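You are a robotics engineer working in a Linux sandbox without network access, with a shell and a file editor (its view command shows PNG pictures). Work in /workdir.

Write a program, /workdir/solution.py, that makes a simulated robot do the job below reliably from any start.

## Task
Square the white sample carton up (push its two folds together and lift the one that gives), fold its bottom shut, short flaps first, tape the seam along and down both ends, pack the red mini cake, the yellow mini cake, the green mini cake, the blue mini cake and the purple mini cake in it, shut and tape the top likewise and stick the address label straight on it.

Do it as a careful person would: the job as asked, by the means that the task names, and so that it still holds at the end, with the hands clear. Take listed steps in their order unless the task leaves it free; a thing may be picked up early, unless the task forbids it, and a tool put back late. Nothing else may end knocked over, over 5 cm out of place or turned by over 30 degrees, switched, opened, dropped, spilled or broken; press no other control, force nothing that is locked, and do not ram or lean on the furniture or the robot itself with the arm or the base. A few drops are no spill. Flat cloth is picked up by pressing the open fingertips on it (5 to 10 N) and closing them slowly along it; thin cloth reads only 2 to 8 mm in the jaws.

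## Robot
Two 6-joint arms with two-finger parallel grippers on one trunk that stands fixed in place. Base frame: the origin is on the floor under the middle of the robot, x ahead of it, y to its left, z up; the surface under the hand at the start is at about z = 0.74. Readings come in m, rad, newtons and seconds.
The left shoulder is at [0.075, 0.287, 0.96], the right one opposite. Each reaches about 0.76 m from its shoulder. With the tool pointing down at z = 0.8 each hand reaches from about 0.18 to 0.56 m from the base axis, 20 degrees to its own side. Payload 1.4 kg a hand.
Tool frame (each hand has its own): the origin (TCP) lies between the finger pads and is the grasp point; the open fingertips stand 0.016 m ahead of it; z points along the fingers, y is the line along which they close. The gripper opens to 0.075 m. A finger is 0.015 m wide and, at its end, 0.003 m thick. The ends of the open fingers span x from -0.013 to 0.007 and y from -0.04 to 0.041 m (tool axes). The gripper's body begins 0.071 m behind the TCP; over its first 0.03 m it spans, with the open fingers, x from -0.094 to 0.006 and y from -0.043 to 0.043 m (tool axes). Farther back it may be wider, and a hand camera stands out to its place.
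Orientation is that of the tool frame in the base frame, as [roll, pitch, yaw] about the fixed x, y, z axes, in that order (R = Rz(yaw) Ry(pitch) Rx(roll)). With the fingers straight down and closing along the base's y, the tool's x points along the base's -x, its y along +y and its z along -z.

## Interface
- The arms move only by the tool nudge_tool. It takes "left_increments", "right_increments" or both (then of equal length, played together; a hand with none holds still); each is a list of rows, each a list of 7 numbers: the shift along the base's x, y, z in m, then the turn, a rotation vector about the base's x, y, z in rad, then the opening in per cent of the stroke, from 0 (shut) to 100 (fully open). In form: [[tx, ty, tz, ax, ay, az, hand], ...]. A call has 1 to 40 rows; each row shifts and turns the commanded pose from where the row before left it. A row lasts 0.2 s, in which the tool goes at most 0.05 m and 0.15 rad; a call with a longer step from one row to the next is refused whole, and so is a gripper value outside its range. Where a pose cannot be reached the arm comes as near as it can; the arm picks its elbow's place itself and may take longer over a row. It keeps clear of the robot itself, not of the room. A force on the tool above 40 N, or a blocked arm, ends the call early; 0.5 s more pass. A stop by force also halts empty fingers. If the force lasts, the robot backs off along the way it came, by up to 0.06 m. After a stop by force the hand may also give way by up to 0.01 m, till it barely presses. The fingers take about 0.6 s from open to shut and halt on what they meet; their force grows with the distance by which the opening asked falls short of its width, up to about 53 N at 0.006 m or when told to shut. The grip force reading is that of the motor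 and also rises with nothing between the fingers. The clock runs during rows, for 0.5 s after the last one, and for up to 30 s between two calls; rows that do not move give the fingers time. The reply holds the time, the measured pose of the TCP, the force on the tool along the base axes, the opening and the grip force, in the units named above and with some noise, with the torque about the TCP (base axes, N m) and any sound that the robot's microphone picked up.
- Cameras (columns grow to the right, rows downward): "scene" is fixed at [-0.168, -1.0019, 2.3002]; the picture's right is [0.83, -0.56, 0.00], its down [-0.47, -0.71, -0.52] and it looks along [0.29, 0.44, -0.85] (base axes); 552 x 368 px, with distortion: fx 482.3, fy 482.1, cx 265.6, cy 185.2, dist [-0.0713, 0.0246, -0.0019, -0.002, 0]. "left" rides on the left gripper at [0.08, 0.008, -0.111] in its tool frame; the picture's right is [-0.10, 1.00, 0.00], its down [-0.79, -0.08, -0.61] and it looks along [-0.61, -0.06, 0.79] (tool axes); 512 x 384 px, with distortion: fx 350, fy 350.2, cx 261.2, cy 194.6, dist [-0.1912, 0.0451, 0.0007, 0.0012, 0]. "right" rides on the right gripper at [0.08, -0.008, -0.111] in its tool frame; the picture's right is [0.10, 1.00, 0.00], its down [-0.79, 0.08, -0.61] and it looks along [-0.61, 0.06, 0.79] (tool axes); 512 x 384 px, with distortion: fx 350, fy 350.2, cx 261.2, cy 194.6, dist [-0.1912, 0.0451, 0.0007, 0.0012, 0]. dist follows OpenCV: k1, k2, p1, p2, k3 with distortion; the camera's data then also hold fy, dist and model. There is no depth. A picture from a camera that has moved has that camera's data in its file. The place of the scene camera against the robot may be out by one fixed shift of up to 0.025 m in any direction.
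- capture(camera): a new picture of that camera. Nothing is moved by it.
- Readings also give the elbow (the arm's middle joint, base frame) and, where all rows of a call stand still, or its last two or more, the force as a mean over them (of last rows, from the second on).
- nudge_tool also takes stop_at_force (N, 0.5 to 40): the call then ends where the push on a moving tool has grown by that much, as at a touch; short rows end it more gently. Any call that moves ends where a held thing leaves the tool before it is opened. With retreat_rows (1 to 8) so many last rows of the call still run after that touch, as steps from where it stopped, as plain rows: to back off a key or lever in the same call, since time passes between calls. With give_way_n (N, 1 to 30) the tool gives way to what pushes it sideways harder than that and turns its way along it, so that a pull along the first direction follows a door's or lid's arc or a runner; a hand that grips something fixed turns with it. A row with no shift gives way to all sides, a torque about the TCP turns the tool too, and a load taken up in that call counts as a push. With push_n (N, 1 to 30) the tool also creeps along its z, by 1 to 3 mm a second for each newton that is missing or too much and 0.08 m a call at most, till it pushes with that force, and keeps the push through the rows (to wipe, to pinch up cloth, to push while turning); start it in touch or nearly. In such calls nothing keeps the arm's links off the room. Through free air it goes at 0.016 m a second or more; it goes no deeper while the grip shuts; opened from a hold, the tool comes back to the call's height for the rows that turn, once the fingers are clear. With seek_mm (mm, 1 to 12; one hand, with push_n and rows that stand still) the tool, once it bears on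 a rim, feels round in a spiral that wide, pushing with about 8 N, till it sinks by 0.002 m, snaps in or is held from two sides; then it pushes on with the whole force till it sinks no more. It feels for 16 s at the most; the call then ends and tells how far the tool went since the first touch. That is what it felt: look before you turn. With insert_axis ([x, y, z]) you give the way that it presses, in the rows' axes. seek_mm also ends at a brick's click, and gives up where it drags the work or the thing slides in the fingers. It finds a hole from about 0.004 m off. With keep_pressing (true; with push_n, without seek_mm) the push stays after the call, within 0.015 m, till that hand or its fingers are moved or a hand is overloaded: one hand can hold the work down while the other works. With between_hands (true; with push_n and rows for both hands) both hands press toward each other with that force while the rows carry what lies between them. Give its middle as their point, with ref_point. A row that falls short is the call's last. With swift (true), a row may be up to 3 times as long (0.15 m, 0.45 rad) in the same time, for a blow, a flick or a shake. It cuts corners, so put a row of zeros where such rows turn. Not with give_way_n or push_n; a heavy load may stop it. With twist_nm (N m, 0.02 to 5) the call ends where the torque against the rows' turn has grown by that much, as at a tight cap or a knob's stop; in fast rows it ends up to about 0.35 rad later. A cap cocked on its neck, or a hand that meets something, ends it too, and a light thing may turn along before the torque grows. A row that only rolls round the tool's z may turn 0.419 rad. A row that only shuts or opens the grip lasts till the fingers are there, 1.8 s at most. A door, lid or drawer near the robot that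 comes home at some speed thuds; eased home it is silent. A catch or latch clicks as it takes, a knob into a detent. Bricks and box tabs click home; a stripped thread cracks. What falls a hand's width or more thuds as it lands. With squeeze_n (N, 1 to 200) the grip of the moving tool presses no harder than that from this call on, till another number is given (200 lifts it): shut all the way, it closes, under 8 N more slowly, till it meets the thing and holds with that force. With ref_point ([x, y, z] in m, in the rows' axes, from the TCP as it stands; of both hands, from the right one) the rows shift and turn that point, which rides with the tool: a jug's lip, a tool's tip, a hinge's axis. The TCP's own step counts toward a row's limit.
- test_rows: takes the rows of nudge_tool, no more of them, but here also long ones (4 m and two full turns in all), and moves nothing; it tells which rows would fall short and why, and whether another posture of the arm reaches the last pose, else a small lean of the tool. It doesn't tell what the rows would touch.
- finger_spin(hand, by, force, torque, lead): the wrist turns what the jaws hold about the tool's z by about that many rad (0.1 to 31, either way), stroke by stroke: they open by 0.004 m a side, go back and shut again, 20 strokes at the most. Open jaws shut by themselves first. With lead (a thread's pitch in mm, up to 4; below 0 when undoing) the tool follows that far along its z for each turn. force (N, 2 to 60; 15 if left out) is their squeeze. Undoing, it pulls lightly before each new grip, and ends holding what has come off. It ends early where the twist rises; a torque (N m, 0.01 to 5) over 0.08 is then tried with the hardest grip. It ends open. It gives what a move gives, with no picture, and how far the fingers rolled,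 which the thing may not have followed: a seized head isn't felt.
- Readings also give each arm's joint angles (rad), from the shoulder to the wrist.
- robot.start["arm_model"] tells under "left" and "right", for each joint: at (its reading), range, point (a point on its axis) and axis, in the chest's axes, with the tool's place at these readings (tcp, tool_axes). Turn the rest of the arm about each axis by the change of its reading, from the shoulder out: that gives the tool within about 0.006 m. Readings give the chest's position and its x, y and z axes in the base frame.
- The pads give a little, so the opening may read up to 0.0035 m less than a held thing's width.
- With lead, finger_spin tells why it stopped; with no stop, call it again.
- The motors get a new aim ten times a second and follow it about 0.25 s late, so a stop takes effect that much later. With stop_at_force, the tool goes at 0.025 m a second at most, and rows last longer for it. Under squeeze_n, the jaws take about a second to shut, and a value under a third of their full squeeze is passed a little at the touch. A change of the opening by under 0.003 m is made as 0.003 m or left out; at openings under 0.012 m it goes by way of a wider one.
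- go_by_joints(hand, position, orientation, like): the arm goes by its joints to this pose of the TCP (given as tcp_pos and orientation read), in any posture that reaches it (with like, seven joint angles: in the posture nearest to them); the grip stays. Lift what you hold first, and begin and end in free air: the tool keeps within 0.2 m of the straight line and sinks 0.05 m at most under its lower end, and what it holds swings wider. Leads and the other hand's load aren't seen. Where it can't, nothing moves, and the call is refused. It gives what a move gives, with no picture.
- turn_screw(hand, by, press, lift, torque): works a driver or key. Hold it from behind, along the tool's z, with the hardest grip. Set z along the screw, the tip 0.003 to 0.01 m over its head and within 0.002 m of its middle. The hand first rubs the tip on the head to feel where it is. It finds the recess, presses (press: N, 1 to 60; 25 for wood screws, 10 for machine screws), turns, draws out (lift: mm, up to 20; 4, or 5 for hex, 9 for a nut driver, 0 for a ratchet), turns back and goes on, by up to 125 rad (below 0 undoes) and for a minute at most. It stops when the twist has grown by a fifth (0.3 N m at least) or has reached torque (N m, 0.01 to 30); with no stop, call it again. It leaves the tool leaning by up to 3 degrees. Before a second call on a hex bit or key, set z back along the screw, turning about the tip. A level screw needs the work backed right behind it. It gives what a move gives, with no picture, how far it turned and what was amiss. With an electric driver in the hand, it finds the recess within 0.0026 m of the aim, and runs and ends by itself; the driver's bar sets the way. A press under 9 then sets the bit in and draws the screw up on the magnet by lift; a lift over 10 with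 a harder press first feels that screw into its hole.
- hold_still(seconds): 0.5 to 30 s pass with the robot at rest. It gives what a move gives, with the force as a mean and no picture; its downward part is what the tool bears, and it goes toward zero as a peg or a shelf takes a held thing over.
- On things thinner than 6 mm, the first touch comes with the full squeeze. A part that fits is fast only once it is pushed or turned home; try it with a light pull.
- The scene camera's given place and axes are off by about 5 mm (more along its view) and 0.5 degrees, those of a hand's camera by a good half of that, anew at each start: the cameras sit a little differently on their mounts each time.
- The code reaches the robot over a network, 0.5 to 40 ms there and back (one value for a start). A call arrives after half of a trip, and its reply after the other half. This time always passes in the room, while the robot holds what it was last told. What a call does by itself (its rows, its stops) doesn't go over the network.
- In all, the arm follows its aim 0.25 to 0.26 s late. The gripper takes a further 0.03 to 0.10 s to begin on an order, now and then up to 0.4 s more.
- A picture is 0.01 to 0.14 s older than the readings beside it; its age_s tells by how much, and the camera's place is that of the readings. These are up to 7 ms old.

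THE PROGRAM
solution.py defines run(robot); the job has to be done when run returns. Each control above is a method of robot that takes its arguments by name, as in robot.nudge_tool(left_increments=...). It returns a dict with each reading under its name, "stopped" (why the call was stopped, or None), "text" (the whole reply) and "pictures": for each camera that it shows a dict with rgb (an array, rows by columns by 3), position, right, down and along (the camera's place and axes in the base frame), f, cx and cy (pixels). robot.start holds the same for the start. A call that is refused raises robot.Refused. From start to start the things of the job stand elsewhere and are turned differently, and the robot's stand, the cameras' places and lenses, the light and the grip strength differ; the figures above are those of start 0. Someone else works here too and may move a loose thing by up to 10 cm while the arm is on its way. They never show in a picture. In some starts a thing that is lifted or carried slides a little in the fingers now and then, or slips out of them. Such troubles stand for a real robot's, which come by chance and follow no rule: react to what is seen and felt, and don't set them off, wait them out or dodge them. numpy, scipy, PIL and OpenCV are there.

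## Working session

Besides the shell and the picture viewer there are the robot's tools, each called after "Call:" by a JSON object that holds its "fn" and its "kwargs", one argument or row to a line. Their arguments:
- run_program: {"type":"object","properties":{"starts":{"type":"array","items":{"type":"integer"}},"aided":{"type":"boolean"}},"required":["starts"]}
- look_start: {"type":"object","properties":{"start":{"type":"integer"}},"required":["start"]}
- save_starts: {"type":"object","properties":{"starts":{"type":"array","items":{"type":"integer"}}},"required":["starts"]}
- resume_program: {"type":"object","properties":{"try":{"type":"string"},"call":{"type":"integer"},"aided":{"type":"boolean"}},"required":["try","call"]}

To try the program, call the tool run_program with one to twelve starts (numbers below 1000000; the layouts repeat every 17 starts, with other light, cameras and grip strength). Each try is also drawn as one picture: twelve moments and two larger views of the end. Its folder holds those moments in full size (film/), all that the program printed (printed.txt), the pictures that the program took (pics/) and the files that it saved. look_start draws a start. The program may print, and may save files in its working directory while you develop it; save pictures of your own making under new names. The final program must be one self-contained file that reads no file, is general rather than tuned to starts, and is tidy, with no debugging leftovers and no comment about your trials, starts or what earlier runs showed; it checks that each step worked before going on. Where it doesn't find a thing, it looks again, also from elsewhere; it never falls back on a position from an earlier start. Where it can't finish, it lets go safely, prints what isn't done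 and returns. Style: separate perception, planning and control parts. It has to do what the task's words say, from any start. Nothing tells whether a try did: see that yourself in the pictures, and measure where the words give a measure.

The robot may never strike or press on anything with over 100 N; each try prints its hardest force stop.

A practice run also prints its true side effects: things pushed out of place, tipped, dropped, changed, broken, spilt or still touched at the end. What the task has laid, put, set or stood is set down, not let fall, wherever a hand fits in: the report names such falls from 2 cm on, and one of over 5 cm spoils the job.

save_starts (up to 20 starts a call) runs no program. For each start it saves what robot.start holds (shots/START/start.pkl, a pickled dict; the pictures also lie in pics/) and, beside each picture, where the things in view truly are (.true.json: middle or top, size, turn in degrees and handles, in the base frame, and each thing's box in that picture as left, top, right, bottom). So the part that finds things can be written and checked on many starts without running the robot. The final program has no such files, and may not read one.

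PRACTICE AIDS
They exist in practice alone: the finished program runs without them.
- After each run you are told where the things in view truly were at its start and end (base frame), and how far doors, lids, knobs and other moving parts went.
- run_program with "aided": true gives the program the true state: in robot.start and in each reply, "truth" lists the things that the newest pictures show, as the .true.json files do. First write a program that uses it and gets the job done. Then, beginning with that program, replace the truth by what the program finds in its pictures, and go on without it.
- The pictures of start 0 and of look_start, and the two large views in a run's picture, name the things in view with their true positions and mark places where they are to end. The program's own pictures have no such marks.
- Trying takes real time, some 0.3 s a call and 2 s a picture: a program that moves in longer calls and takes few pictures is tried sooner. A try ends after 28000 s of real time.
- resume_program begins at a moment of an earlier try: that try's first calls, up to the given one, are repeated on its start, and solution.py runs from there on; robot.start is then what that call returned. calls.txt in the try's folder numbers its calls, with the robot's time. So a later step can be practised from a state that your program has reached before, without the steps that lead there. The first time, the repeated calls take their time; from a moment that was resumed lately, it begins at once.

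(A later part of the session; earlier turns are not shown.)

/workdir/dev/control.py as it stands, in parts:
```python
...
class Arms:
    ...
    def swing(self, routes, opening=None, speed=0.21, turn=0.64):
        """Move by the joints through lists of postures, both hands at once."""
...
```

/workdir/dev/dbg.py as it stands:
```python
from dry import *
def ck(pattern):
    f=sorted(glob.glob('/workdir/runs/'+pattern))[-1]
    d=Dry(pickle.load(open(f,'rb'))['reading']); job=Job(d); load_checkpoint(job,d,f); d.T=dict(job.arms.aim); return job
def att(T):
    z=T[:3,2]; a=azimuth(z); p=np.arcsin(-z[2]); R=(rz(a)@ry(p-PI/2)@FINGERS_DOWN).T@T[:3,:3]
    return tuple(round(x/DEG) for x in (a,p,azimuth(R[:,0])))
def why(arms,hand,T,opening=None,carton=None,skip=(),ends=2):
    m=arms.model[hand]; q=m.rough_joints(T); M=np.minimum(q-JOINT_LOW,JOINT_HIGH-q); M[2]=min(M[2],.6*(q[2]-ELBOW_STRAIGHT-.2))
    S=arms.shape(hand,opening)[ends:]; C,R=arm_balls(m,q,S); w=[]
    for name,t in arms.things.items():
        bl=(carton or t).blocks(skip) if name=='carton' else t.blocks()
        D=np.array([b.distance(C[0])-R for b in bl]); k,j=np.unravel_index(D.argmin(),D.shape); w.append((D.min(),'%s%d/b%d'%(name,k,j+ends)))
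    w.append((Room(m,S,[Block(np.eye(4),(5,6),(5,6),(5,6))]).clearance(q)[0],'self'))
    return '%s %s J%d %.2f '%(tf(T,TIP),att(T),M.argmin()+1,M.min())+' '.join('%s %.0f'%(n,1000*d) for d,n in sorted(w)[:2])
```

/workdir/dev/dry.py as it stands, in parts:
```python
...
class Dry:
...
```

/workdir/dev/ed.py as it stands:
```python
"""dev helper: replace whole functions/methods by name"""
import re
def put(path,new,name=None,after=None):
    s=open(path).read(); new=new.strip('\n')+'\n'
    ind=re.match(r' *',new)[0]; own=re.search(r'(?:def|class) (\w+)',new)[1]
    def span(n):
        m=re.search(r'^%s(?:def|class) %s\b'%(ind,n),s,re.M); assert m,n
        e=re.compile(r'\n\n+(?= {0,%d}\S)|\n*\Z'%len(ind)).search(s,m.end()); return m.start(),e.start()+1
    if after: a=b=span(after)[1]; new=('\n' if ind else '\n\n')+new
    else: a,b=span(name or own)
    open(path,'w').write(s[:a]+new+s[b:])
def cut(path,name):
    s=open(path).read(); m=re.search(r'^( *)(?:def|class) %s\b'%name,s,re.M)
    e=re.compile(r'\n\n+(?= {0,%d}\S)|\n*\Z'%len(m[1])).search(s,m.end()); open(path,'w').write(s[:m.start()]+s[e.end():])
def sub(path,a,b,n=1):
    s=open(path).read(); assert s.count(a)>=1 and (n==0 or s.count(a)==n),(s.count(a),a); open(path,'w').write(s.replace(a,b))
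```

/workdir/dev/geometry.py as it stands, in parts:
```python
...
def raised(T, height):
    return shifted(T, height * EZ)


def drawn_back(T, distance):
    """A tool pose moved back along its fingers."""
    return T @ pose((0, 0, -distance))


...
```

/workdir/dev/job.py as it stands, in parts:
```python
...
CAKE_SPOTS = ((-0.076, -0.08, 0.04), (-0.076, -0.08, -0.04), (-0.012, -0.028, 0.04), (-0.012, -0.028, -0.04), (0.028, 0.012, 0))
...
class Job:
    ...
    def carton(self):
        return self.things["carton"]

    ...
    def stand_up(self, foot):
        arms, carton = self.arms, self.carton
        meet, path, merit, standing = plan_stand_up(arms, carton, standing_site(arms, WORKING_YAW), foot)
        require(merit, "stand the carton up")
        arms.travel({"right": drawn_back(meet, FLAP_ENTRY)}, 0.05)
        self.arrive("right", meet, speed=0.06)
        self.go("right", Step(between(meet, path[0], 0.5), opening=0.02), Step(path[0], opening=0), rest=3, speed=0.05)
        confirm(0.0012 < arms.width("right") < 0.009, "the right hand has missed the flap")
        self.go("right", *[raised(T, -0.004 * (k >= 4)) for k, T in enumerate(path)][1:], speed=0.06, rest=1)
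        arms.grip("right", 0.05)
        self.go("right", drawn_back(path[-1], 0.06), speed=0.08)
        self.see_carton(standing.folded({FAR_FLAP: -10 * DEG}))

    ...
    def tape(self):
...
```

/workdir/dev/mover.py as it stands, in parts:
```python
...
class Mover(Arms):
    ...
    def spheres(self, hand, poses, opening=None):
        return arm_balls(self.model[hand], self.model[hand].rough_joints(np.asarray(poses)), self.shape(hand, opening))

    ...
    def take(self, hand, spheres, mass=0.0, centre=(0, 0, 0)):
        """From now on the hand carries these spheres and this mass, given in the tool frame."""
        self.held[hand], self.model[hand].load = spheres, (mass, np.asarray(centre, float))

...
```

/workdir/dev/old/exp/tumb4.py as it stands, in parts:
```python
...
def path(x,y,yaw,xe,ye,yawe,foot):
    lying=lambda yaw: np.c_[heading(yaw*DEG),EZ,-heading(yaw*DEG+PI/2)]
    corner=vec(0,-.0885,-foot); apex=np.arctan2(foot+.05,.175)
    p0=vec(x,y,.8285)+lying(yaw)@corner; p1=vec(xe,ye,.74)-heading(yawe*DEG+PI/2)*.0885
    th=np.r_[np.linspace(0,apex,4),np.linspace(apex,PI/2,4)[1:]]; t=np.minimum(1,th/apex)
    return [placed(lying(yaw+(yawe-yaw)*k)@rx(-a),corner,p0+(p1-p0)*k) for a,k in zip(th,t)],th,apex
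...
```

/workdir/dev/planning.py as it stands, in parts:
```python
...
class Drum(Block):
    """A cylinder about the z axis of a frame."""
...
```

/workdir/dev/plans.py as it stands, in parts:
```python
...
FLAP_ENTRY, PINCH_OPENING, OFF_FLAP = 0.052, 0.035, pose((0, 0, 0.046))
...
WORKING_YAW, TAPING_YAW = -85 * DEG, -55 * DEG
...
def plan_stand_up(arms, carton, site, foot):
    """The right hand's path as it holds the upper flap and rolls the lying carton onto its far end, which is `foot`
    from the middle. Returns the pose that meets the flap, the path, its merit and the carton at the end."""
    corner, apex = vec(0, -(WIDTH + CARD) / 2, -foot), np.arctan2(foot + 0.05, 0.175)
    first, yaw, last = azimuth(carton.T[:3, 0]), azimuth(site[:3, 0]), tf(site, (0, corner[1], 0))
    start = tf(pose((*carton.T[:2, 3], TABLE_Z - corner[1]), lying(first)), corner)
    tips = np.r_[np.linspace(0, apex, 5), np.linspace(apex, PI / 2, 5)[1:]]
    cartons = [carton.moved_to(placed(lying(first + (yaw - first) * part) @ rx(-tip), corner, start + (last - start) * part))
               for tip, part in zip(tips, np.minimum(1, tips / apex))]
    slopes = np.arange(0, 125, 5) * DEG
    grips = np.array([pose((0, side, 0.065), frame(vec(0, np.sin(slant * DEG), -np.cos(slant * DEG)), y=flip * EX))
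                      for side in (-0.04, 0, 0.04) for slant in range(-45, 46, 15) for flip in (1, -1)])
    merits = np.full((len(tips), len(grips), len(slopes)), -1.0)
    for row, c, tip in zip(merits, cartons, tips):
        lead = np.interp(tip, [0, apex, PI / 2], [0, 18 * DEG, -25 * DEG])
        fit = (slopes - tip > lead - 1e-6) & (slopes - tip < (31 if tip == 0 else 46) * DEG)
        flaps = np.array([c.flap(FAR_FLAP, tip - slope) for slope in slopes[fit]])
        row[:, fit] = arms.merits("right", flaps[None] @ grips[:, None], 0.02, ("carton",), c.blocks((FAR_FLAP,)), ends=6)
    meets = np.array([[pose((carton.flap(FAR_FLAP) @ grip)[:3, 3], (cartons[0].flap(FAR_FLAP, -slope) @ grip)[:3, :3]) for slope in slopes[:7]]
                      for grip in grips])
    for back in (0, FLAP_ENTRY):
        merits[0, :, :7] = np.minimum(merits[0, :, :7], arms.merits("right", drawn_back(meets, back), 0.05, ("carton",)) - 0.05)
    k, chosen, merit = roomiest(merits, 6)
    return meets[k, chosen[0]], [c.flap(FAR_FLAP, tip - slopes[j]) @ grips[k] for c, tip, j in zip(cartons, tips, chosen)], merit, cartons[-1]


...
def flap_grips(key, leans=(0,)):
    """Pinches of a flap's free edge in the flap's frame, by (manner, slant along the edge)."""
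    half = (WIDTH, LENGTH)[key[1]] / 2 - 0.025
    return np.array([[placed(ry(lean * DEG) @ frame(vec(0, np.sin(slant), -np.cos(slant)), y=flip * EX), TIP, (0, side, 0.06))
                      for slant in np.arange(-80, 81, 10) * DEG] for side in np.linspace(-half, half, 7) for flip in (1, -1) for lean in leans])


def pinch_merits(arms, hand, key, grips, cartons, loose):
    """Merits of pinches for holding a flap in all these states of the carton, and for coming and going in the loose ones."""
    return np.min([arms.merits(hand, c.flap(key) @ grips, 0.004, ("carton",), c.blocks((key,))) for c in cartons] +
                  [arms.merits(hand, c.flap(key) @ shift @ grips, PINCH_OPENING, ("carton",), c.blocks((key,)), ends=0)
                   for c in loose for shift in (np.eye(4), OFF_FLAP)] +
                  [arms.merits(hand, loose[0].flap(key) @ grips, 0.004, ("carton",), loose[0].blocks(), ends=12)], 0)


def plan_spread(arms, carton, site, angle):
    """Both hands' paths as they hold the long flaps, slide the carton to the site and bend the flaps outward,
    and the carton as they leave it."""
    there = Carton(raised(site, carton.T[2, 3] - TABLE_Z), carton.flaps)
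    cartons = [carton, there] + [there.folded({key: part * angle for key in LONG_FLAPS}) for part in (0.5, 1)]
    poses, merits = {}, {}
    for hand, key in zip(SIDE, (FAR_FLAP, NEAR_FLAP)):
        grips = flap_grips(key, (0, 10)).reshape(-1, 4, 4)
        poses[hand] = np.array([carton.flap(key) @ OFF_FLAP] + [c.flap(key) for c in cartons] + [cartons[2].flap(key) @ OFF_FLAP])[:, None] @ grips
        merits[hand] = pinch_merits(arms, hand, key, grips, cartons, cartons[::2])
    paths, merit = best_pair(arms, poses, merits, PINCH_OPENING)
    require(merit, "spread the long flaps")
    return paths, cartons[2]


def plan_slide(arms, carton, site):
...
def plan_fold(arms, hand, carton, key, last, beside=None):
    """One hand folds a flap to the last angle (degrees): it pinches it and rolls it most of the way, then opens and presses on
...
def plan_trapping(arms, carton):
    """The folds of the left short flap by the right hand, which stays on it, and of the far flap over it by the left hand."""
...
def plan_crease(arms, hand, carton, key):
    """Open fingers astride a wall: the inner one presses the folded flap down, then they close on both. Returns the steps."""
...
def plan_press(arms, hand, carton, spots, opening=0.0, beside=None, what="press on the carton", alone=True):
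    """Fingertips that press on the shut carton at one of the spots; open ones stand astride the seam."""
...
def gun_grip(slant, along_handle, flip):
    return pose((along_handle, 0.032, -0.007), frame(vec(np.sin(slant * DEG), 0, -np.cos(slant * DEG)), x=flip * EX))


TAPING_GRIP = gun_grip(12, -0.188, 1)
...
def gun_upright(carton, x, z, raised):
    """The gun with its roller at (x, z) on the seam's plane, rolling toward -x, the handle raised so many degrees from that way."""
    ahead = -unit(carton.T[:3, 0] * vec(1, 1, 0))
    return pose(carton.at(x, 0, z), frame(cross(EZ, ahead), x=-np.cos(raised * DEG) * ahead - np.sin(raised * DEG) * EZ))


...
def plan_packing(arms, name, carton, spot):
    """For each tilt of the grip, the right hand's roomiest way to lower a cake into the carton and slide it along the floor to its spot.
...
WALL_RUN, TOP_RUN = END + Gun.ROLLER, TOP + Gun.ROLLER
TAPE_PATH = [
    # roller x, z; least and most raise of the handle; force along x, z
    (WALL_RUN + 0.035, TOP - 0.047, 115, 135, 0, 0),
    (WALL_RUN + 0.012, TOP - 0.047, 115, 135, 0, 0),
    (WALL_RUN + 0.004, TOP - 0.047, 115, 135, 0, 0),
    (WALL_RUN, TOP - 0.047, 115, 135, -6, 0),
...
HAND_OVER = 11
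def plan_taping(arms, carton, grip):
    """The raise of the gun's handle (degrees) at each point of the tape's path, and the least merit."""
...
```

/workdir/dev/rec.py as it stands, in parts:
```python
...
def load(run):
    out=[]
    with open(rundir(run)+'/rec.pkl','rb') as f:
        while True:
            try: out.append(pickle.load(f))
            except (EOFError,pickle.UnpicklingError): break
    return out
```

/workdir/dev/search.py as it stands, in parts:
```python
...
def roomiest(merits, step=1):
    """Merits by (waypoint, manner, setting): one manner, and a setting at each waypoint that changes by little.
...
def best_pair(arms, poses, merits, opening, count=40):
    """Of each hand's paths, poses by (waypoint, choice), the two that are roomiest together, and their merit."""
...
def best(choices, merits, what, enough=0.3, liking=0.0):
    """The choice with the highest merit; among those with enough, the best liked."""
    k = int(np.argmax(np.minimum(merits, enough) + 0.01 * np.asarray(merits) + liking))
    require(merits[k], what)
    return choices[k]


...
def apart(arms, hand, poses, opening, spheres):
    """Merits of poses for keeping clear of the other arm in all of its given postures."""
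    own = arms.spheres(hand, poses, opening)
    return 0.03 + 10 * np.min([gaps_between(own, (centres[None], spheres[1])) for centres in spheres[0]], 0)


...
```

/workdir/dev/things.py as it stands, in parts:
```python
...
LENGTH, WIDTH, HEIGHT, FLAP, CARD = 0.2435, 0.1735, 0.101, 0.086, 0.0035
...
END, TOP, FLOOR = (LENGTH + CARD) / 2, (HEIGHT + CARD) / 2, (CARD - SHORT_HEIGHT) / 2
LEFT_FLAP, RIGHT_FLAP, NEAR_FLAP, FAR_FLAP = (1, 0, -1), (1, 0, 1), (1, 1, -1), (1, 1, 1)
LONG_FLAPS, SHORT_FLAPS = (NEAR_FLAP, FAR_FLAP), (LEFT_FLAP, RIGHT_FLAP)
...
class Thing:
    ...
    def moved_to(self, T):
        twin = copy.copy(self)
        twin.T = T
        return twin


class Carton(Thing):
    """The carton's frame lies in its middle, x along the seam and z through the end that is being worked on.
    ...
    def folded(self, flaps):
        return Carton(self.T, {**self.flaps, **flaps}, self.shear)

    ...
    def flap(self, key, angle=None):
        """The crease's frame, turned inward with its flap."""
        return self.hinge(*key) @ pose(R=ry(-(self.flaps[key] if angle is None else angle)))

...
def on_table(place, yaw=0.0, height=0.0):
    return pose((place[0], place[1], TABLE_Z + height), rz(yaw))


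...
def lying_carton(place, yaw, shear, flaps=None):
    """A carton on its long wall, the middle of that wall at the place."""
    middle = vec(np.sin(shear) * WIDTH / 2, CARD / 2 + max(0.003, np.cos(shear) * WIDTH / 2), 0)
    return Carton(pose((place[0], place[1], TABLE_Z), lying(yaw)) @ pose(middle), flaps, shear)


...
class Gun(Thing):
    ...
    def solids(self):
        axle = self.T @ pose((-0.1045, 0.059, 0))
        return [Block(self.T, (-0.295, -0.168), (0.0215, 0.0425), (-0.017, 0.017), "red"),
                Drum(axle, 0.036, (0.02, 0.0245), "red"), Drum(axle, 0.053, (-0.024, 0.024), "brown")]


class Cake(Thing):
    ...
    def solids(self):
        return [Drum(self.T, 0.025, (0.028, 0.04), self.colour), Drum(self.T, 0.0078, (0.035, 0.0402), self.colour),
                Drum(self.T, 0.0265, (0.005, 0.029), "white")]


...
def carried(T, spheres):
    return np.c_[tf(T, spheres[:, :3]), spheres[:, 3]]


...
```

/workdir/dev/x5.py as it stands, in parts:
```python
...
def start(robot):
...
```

```bash
cd /workdir/dev && cat > /tmp/e8.py <<'EOF'
from ed import *
sub('things.py','''[Drum(self.T, 0.025, (0.028, 0.04), self.colour), Drum(self.T, 0.0078, (0.035, 0.0402), self.colour),
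                Drum(self.T, 0.0265, (0.005, 0.029), "white")]''','''[Drum(self.T, 0.0255, (0.026, 0.037), self.colour), Drum(self.T, 0.008, (0.03, 0.0372), self.colour),
                Drum(self.T, 0.0272, (0.009, 0.027), "white")]''')
sub('things.py','(-0.295, -0.168), (0.0215, 0.0425), (-0.017, 0.017)','(-0.293, -0.166), (0.023, 0.043), (-0.016, 0.016)')
sub('things.py','Drum(axle, 0.036, (0.02, 0.0245), "red"), Drum(axle, 0.053, (-0.024, 0.024), "brown")','Drum(axle, 0.036, (0.02, 0.0235), "red"), Drum(axle, 0.054, (-0.025, 0.023), "brown")')
sub('plans.py','(along_handle, 0.032, -0.007)','(along_handle, 0.033, -0.007)')
put('plans.py','''def plan_spread(arms, carton, site, angle):
    """Both hands' paths as they hold the long flaps, slide the carton to the site and bend the flaps outward,
    and the carton as they leave it."""
    there = Carton(raised(site, carton.T[2, 3] - TABLE_Z), carton.flaps)
    cartons = [carton, there] + [there.folded({key: part * angle for key in LONG_FLAPS}) for part in (0.5, 1)]
    options = []
    for keys in (LONG_FLAPS[::-1], LONG_FLAPS):
        poses, merits = {}, {}
        for hand, key in zip(SIDE, keys):
            grips = flap_grips(key, (0, 10)).reshape(-1, 4, 4)
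            flaps = [carton.flap(key) @ OFF_FLAP] + [c.flap(key) for c in cartons] + [cartons[2].flap(key) @ OFF_FLAP]
            poses[hand], merits[hand] = np.array(flaps)[:, None] @ grips, pinch_merits(arms, hand, key, grips, cartons, cartons[::2])
        options.append(best_pair(arms, poses, merits, PINCH_OPENING))
    return best(*zip(*options), "spread the long flaps", 0.08, vec(0.01, 0)), cartons[2]
''')
sub('plans.py','''    k, chosen, merit = roomiest(merits, 6)
    return meets''','''    leaving = drawn_back(np.array([cartons[-1].flap(FAR_FLAP, PI / 2 - slope) for slope in slopes])[None] @ grips[:, None], 0.045)
    merits[-1] = np.minimum(merits[-1], arms.merits("right", leaving, 0.05, ("carton",)) + 0.05)
    k, chosen, merit = roomiest(merits, 6)
    return meets''')
sub('job.py','drawn_back(path[-1], 0.06)','drawn_back(path[-1], 0.045)')
EOF
./py /tmp/e8.py; cat > /tmp/m1.py <<'EOF'
from dry import *
import plans, search
d=Dry(pickle.load(open('/workdir/shots/3/start.pkl','rb'))); job=Job(d); arms=job.arms; arms.swing({h:[PARK[h]] for h in SIDE})
M=[]
def req(m,w): M.append(m)
plans.require=search.require=req
bp=plans.best_pair
def bp2(*a): r=bp(*a); M.append(r[1]); return r
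plans.best_pair=bp2
h=HEIGHT/2+FLAP
print('x y | spreadA spreadB _ fold crease far left near | tape(b) straddle | stand stand2 | packs | tape(t)')
for x in (.38,.41,.44,.47):
  for y in (-.27,-.23,-.19,-.15):
    c0=Carton(on_table((x,y),WORKING_YAW,h)); del M[:]; arms.things['carton']=c0
    site=on_table((x,y),-59*DEG)
    _,c=plan_spread(arms,c0,site,-46*DEG); top=c.moved_to(raised(site,TOP))
    plan_fold(arms,'right',c,RIGHT_FLAP,100); c=c.folded({RIGHT_FLAP:56*DEG}); plan_crease(arms,'right',c,RIGHT_FLAP); c=c.folded({RIGHT_FLAP:PI/2})
    plan_trapping(arms,c); c=c.folded({LEFT_FLAP:87*DEG,FAR_FLAP:50*DEG}); plan_fold(arms,'left',c,NEAR_FLAP,90)
    M.append(plan_taping(arms,c,TAPING_GRIP)[1]); plan_press(arms,'left',c,[(-.075,0)],STROKE)
    M.append(plan_stand_up(arms,lying_carton((x-.03,-.2),-PI/2,0),on_table((x,y),WORKING_YAW),h)[2]); M.append(plan_stand_up(arms,lying_carton((x+.12,-.25),-PI/2,0),on_table((x,y),WORKING_YAW),TOP)[2])
    M+=[plan_packing(arms,'red',top,s)[1].max() for s in CAKE_SPOTS]; M.append(plan_taping(arms,top,TAPING_GRIP)[1])
    print(x,y,' '.join('%3d'%round(100*m)+' |'*(i in(2,7,9,11,16)) for i,m in enumerate(M)),flush=True)
EOF
time ./py /tmp/m1.py
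```

```text
x y | spreadA spreadB _ fold crease far left near | tape(b) straddle | stand stand2 | packs | tape(t)
0.38 -0.27   9 -38   9 |  31  20  23   2   5 | -16  39 |  -3  41 |  21  13  24  20  25 | -16
0.38 -0.23  13 -47  13 |  36  22  23  12   8 | -16  29 |  -5  40 |  22  13  24  20  25 | -16
0.38 -0.19  25 -84  25 |  38  23  23  15  11 | -16  33 |  -6  33 |  21  13  24  20  25 | -16
0.38 -0.15  28 -88  28 |  38  22  23  15  13 | -13  36 | -16  34 |  19  12  24  20  25 | -13
0.41 -0.27  -4 -37  -4 |  23  13  23   2  13 |  14  31 |   7  47 |  21  13  24  20  25 |  14
0.41 -0.23   9 -61   9 |  29  13  23  12  13 |  14  35 |   7  47 |  22  13  24  20  25 |  14
0.41 -0.19  14 -79  14 |  31  14  23  15  13 |  10  38 |   7  46 |  22  13  24  20  25 |  10
0.41 -0.15  22 -85  22 |  30  13  23  15  13 |   7  40 |   2  37 |  19  12  24  17  25 |   7
0.44 -0.27  -4 -52  -4 |  17  13  23   2  13 |  24  36 |  24  51 |  21   9  24  17  25 |  24
0.44 -0.23  -4 -67  -4 |  17  13  23  10  13 |  24  39 |  23  51 |  22   9  24  15  25 |  24
0.44 -0.19   9 -77   9 |  17  13  23  12  13 |  24  28 |  23  51 |  22   9  24  13  25 |  24
0.44 -0.15  11 -90  11 |  17  13  23  15  13 |  24  30 |  23  48 |  19   9  24  13  25 |  24
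0.47 -0.27  -4 -58  -4 |  16   6  23   1  13 |  20  25 |  37  54 |  21   1  24  12  25 |  23
0.47 -0.23  -4 -68  -4 |  17   6  23   6  13 |  24  29 |  31  54 |  22   1  24  12  25 |  24
0.47 -0.19  -3 -78  -3 |  17   6  23  12  13 |  24  31 |  31  54 |  22   0  24  12  25 |  24
0.47 -0.15   7 -98   7 |  17   6  23  12  13 |  24  32 |  31  46 |  19   0  24   9  25 |  24
real	0m40.474s
user	0m39.110s
sys	0m1.464s
```

```bash
cd /workdir/dev && cat > /tmp/e8.py <<'EOF'
from ed import *
put('plans.py','''def plan_spread(arms, carton, site, angle):
    """Both hands' paths as they hold the long flaps, slide the carton to the site and bend the flaps outward,
    their merit, and the carton as they leave it."""
    there = Carton(raised(site, carton.T[2, 3] - TABLE_Z), carton.flaps)
    cartons = [carton, there] + [there.folded({key: part * angle for key in LONG_FLAPS}) for part in (0.5, 1)]
    poses, merits = {}, {}
    for hand, key in zip(SIDE, (FAR_FLAP, NEAR_FLAP)):
        grips = flap_grips(key, (0, 10)).reshape(-1, 4, 4)
        flaps = [carton.flap(key) @ OFF_FLAP] + [c.flap(key) for c in cartons] + [cartons[2].flap(key) @ OFF_FLAP]
        poses[hand], merits[hand] = np.array(flaps)[:, None] @ grips, pinch_merits(arms, hand, key, grips, cartons, cartons[::2])
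    return (*best_pair(arms, poses, merits, PINCH_OPENING), cartons[2])
''')
EOF
./py /tmp/e8.py; cat > /tmp/m2.py <<'EOF'
from dbg import *
d=Dry(pickle.load(open('/workdir/shots/3/start.pkl','rb'))); job=Job(d); arms=job.arms; arms.swing({h:[PARK[h]] for h in SIDE})
h=HEIGHT/2+FLAP
for x in (.41,.44,.47):
  for y in (-.27,-.23,-.19):
    r=[]
    for y0,y1,a in ((-85,-59,-46),(-70,-59,-46),(-59,-59,-46),(-55,-50,-46),(-85,-59,-40),(-85,-59,-34),(-85,-85,-40)):
        c0=Carton(on_table((x,y),y0*DEG,h)); arms.things['carton']=c0
        p,m,c=plan_spread(arms,c0,on_table((x,y),y1*DEG),a*DEG); r.append(m)
        if (x,y,y0,a)==(.44,-.23,-85,-46):
            for hd in SIDE:
                for T in p[hd]: print(hd,why(arms,hd,T)[:48])
    print(x,y,np.round(r,2))
EOF
time ./py /tmp/m2.py
```

```text
0.41 -0.27 [-0.04  0.16  0.18  0.36 -0.04 -0.04 -0.04]
0.41 -0.23 [ 0.09  0.3   0.35  0.42  0.09  0.09 -0.03]
0.41 -0.19 [ 0.14  0.3   0.35  0.42  0.14  0.14 -0.03]
0.44 -0.27 [-0.04  0.13  0.17  0.23 -0.04 -0.04 -0.34]
left [ 0.518 -0.126  1.033] (-85, 10, 0) J3 0.48 cart
left [ 0.518 -0.126  0.987] (-85, 10, 0) J3 0.55 cart
left [ 0.465 -0.102  0.987] (-59, 10, 0) J3 0.92 cart
left [ 0.485 -0.09   0.982] (-63, 9, -23) J3 0.87 car
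left [ 0.502 -0.08   0.969] (-66, 7, -46) J3 0.83 car
left [ 0.5   -0.081  1.025] (-63, 9, -23) J3 0.80 car
right [ 0.345 -0.141  1.033] (50, 76, 135) J4 0.21 car
right [ 0.345 -0.141  0.987] (50, 76, 135) J6 0.28 car
right [ 0.316 -0.192  0.987] (76, 76, 135) J4 0.26 car
right [ 0.296 -0.204  0.982] (49, 56, 105) J4 0.62 car
right [ 0.279 -0.214  0.969] (43, 33, 97) J3 0.41 self
right [ 0.28  -0.213  1.025] (49, 56, 105) J4 0.40 car
0.44 -0.23 [-0.04  0.16  0.17  0.41 -0.04 -0.04 -0.03]
0.44 -0.19 [ 0.09  0.3   0.31  0.42  0.09  0.09 -0.03]
0.47 -0.27 [-0.04 -0.02  0.11  0.17 -0.04 -0.04 -0.48]
0.47 -0.23 [-0.04  0.12  0.15  0.27 -0.04 -0.04 -0.4 ]
0.47 -0.19 [-0.03  0.16  0.16  0.4  -0.03 -0.03 -0.33]
real	0m10.534s
user	0m10.450s
sys	0m0.232s
```

```bash
cd /workdir/dev && cat > /tmp/m2.py <<'EOF'
from dbg import *
import plans,search
d=Dry(pickle.load(open('/workdir/shots/3/start.pkl','rb'))); job=Job(d); arms=job.arms; arms.swing({h:[PARK[h]] for h in SIDE})
h=HEIGHT/2+FLAP
M=[]
def req(m,w): M.append(m)
plans.require=search.require=req
for x in (.42,.44,.47):
  for y in (-.26,-.22,-.18):
    r=[plan_stand_up(arms,lying_carton((x0,-.2),y0*DEG,0),on_table((x,y),yaw*DEG),f)[2] for x0,y0,f in ((x-.03,-90,h),(x+.12,-82,TOP)) for yaw in (-85,-72,-64)]
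    s=''
    for hh in (h,TOP):
      for yaw in (-62,-56,-50):
        c=Carton(on_table((x,y),yaw*DEG,hh)); arms.things['carton']=c; arms.take('right',carried(inv(TAPING_GRIP),Gun.BALLS)); arms.goal['right'].opening=0
        raises,m=plan_taping(arms,c,TAPING_GRIP); P=[gun_upright(c,a,z,k)@TAPING_GRIP for (a,z,*_),k in zip(TAPE_PATH,raises)]+[gun_upright(c,-WALL_RUN,TOP-.047,k)@TAPING_GRIP for k in (42,50,62)]+[gun_upright(c,-WALL_RUN-.025,TOP-.047,42)@TAPING_GRIP]
        del M[:]; st=plan_press(arms,'left',c,[(-.075,0)],STROKE); plan_press(arms,'left',c,[(-0.097, 0.046), (-0.08, 0.054), (-0.055, 0.066)],0,arms.spheres('right',P[HAND_OVER:]))
        s+=' | %.2f %.2f %.2f'%(m,apart(arms,'left',[st],STROKE,arms.spheres('right',P[:HAND_OVER+1]))[0],M[1]); arms.take('right',NONE)
    print(x,y,np.round(r,2),s)
EOF
time ./py /tmp/m2.py
```

```text
0.42 -0.26 [0.12 0.12 0.12 0.5  0.47 0.29]  | 0.24 0.87 0.16 | 0.13 0.87 0.20 | 0.09 0.87 0.27 | 0.24 0.65 0.25 | 0.13 0.65 0.27 | 0.09 0.76 0.31
0.42 -0.22 [0.12 0.12 0.12 0.5  0.5  0.46]  | 0.24 0.76 0.12 | 0.13 0.76 0.27 | -0.07 0.76 0.31 | 0.24 0.52 0.25 | 0.13 0.52 0.27 | -0.07 0.53 0.27
0.42 -0.18 [0.09 0.12 0.12 0.48 0.5  0.5 ]  | 0.22 0.65 0.09 | 0.11 0.65 0.27 | -0.07 0.65 0.26 | 0.22 0.36 0.25 | 0.10 0.36 0.27 | -0.07 0.37 0.33
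0.44 -0.26 [0.23 0.24 0.25 0.55 0.49 0.33]  | 0.24 0.93 0.05 | 0.24 0.87 0.17 | -0.33 0.87 0.18 | 0.24 0.76 0.21 | 0.21 0.76 0.27 | 0.12 0.76 0.31
0.44 -0.22 [0.23 0.24 0.24 0.55 0.55 0.42]  | 0.24 0.76 0.04 | 0.24 0.76 0.21 | 0.13 0.76 0.31 | 0.24 0.65 0.23 | 0.24 0.65 0.27 | 0.13 0.65 0.26
0.44 -0.18 [0.23 0.24 0.24 0.55 0.55 0.55]  | 0.24 0.65 0.02 | 0.24 0.65 0.24 | 0.13 0.65 0.31 | 0.24 0.53 0.21 | 0.24 0.52 0.27 | 0.13 0.53 0.27
0.47 -0.26 [0.37 0.37 0.25 0.6  0.53 0.39]  | 0.24 0.93 -0.11 | 0.11 0.93 0.10 | -0.42 0.93 0.18 | 0.24 0.87 0.13 | 0.20 0.87 0.18 | 0.03 0.87 0.22
0.47 -0.22 [0.31 0.37 0.37 0.6  0.57 0.52]  | 0.24 0.87 -0.07 | 0.24 0.87 0.14 | 0.02 0.87 0.18 | 0.24 0.65 0.16 | 0.24 0.65 0.27 | 0.19 0.65 0.31
0.47 -0.18 [0.31 0.37 0.37 0.54 0.6  0.51]  | 0.24 0.76 -0.08 | 0.24 0.76 0.17 | 0.24 0.76 0.30 | 0.24 0.53 0.13 | 0.24 0.52 0.27 | 0.24 0.52 0.26
real	0m14.985s
user	0m14.224s
sys	0m0.922s
```

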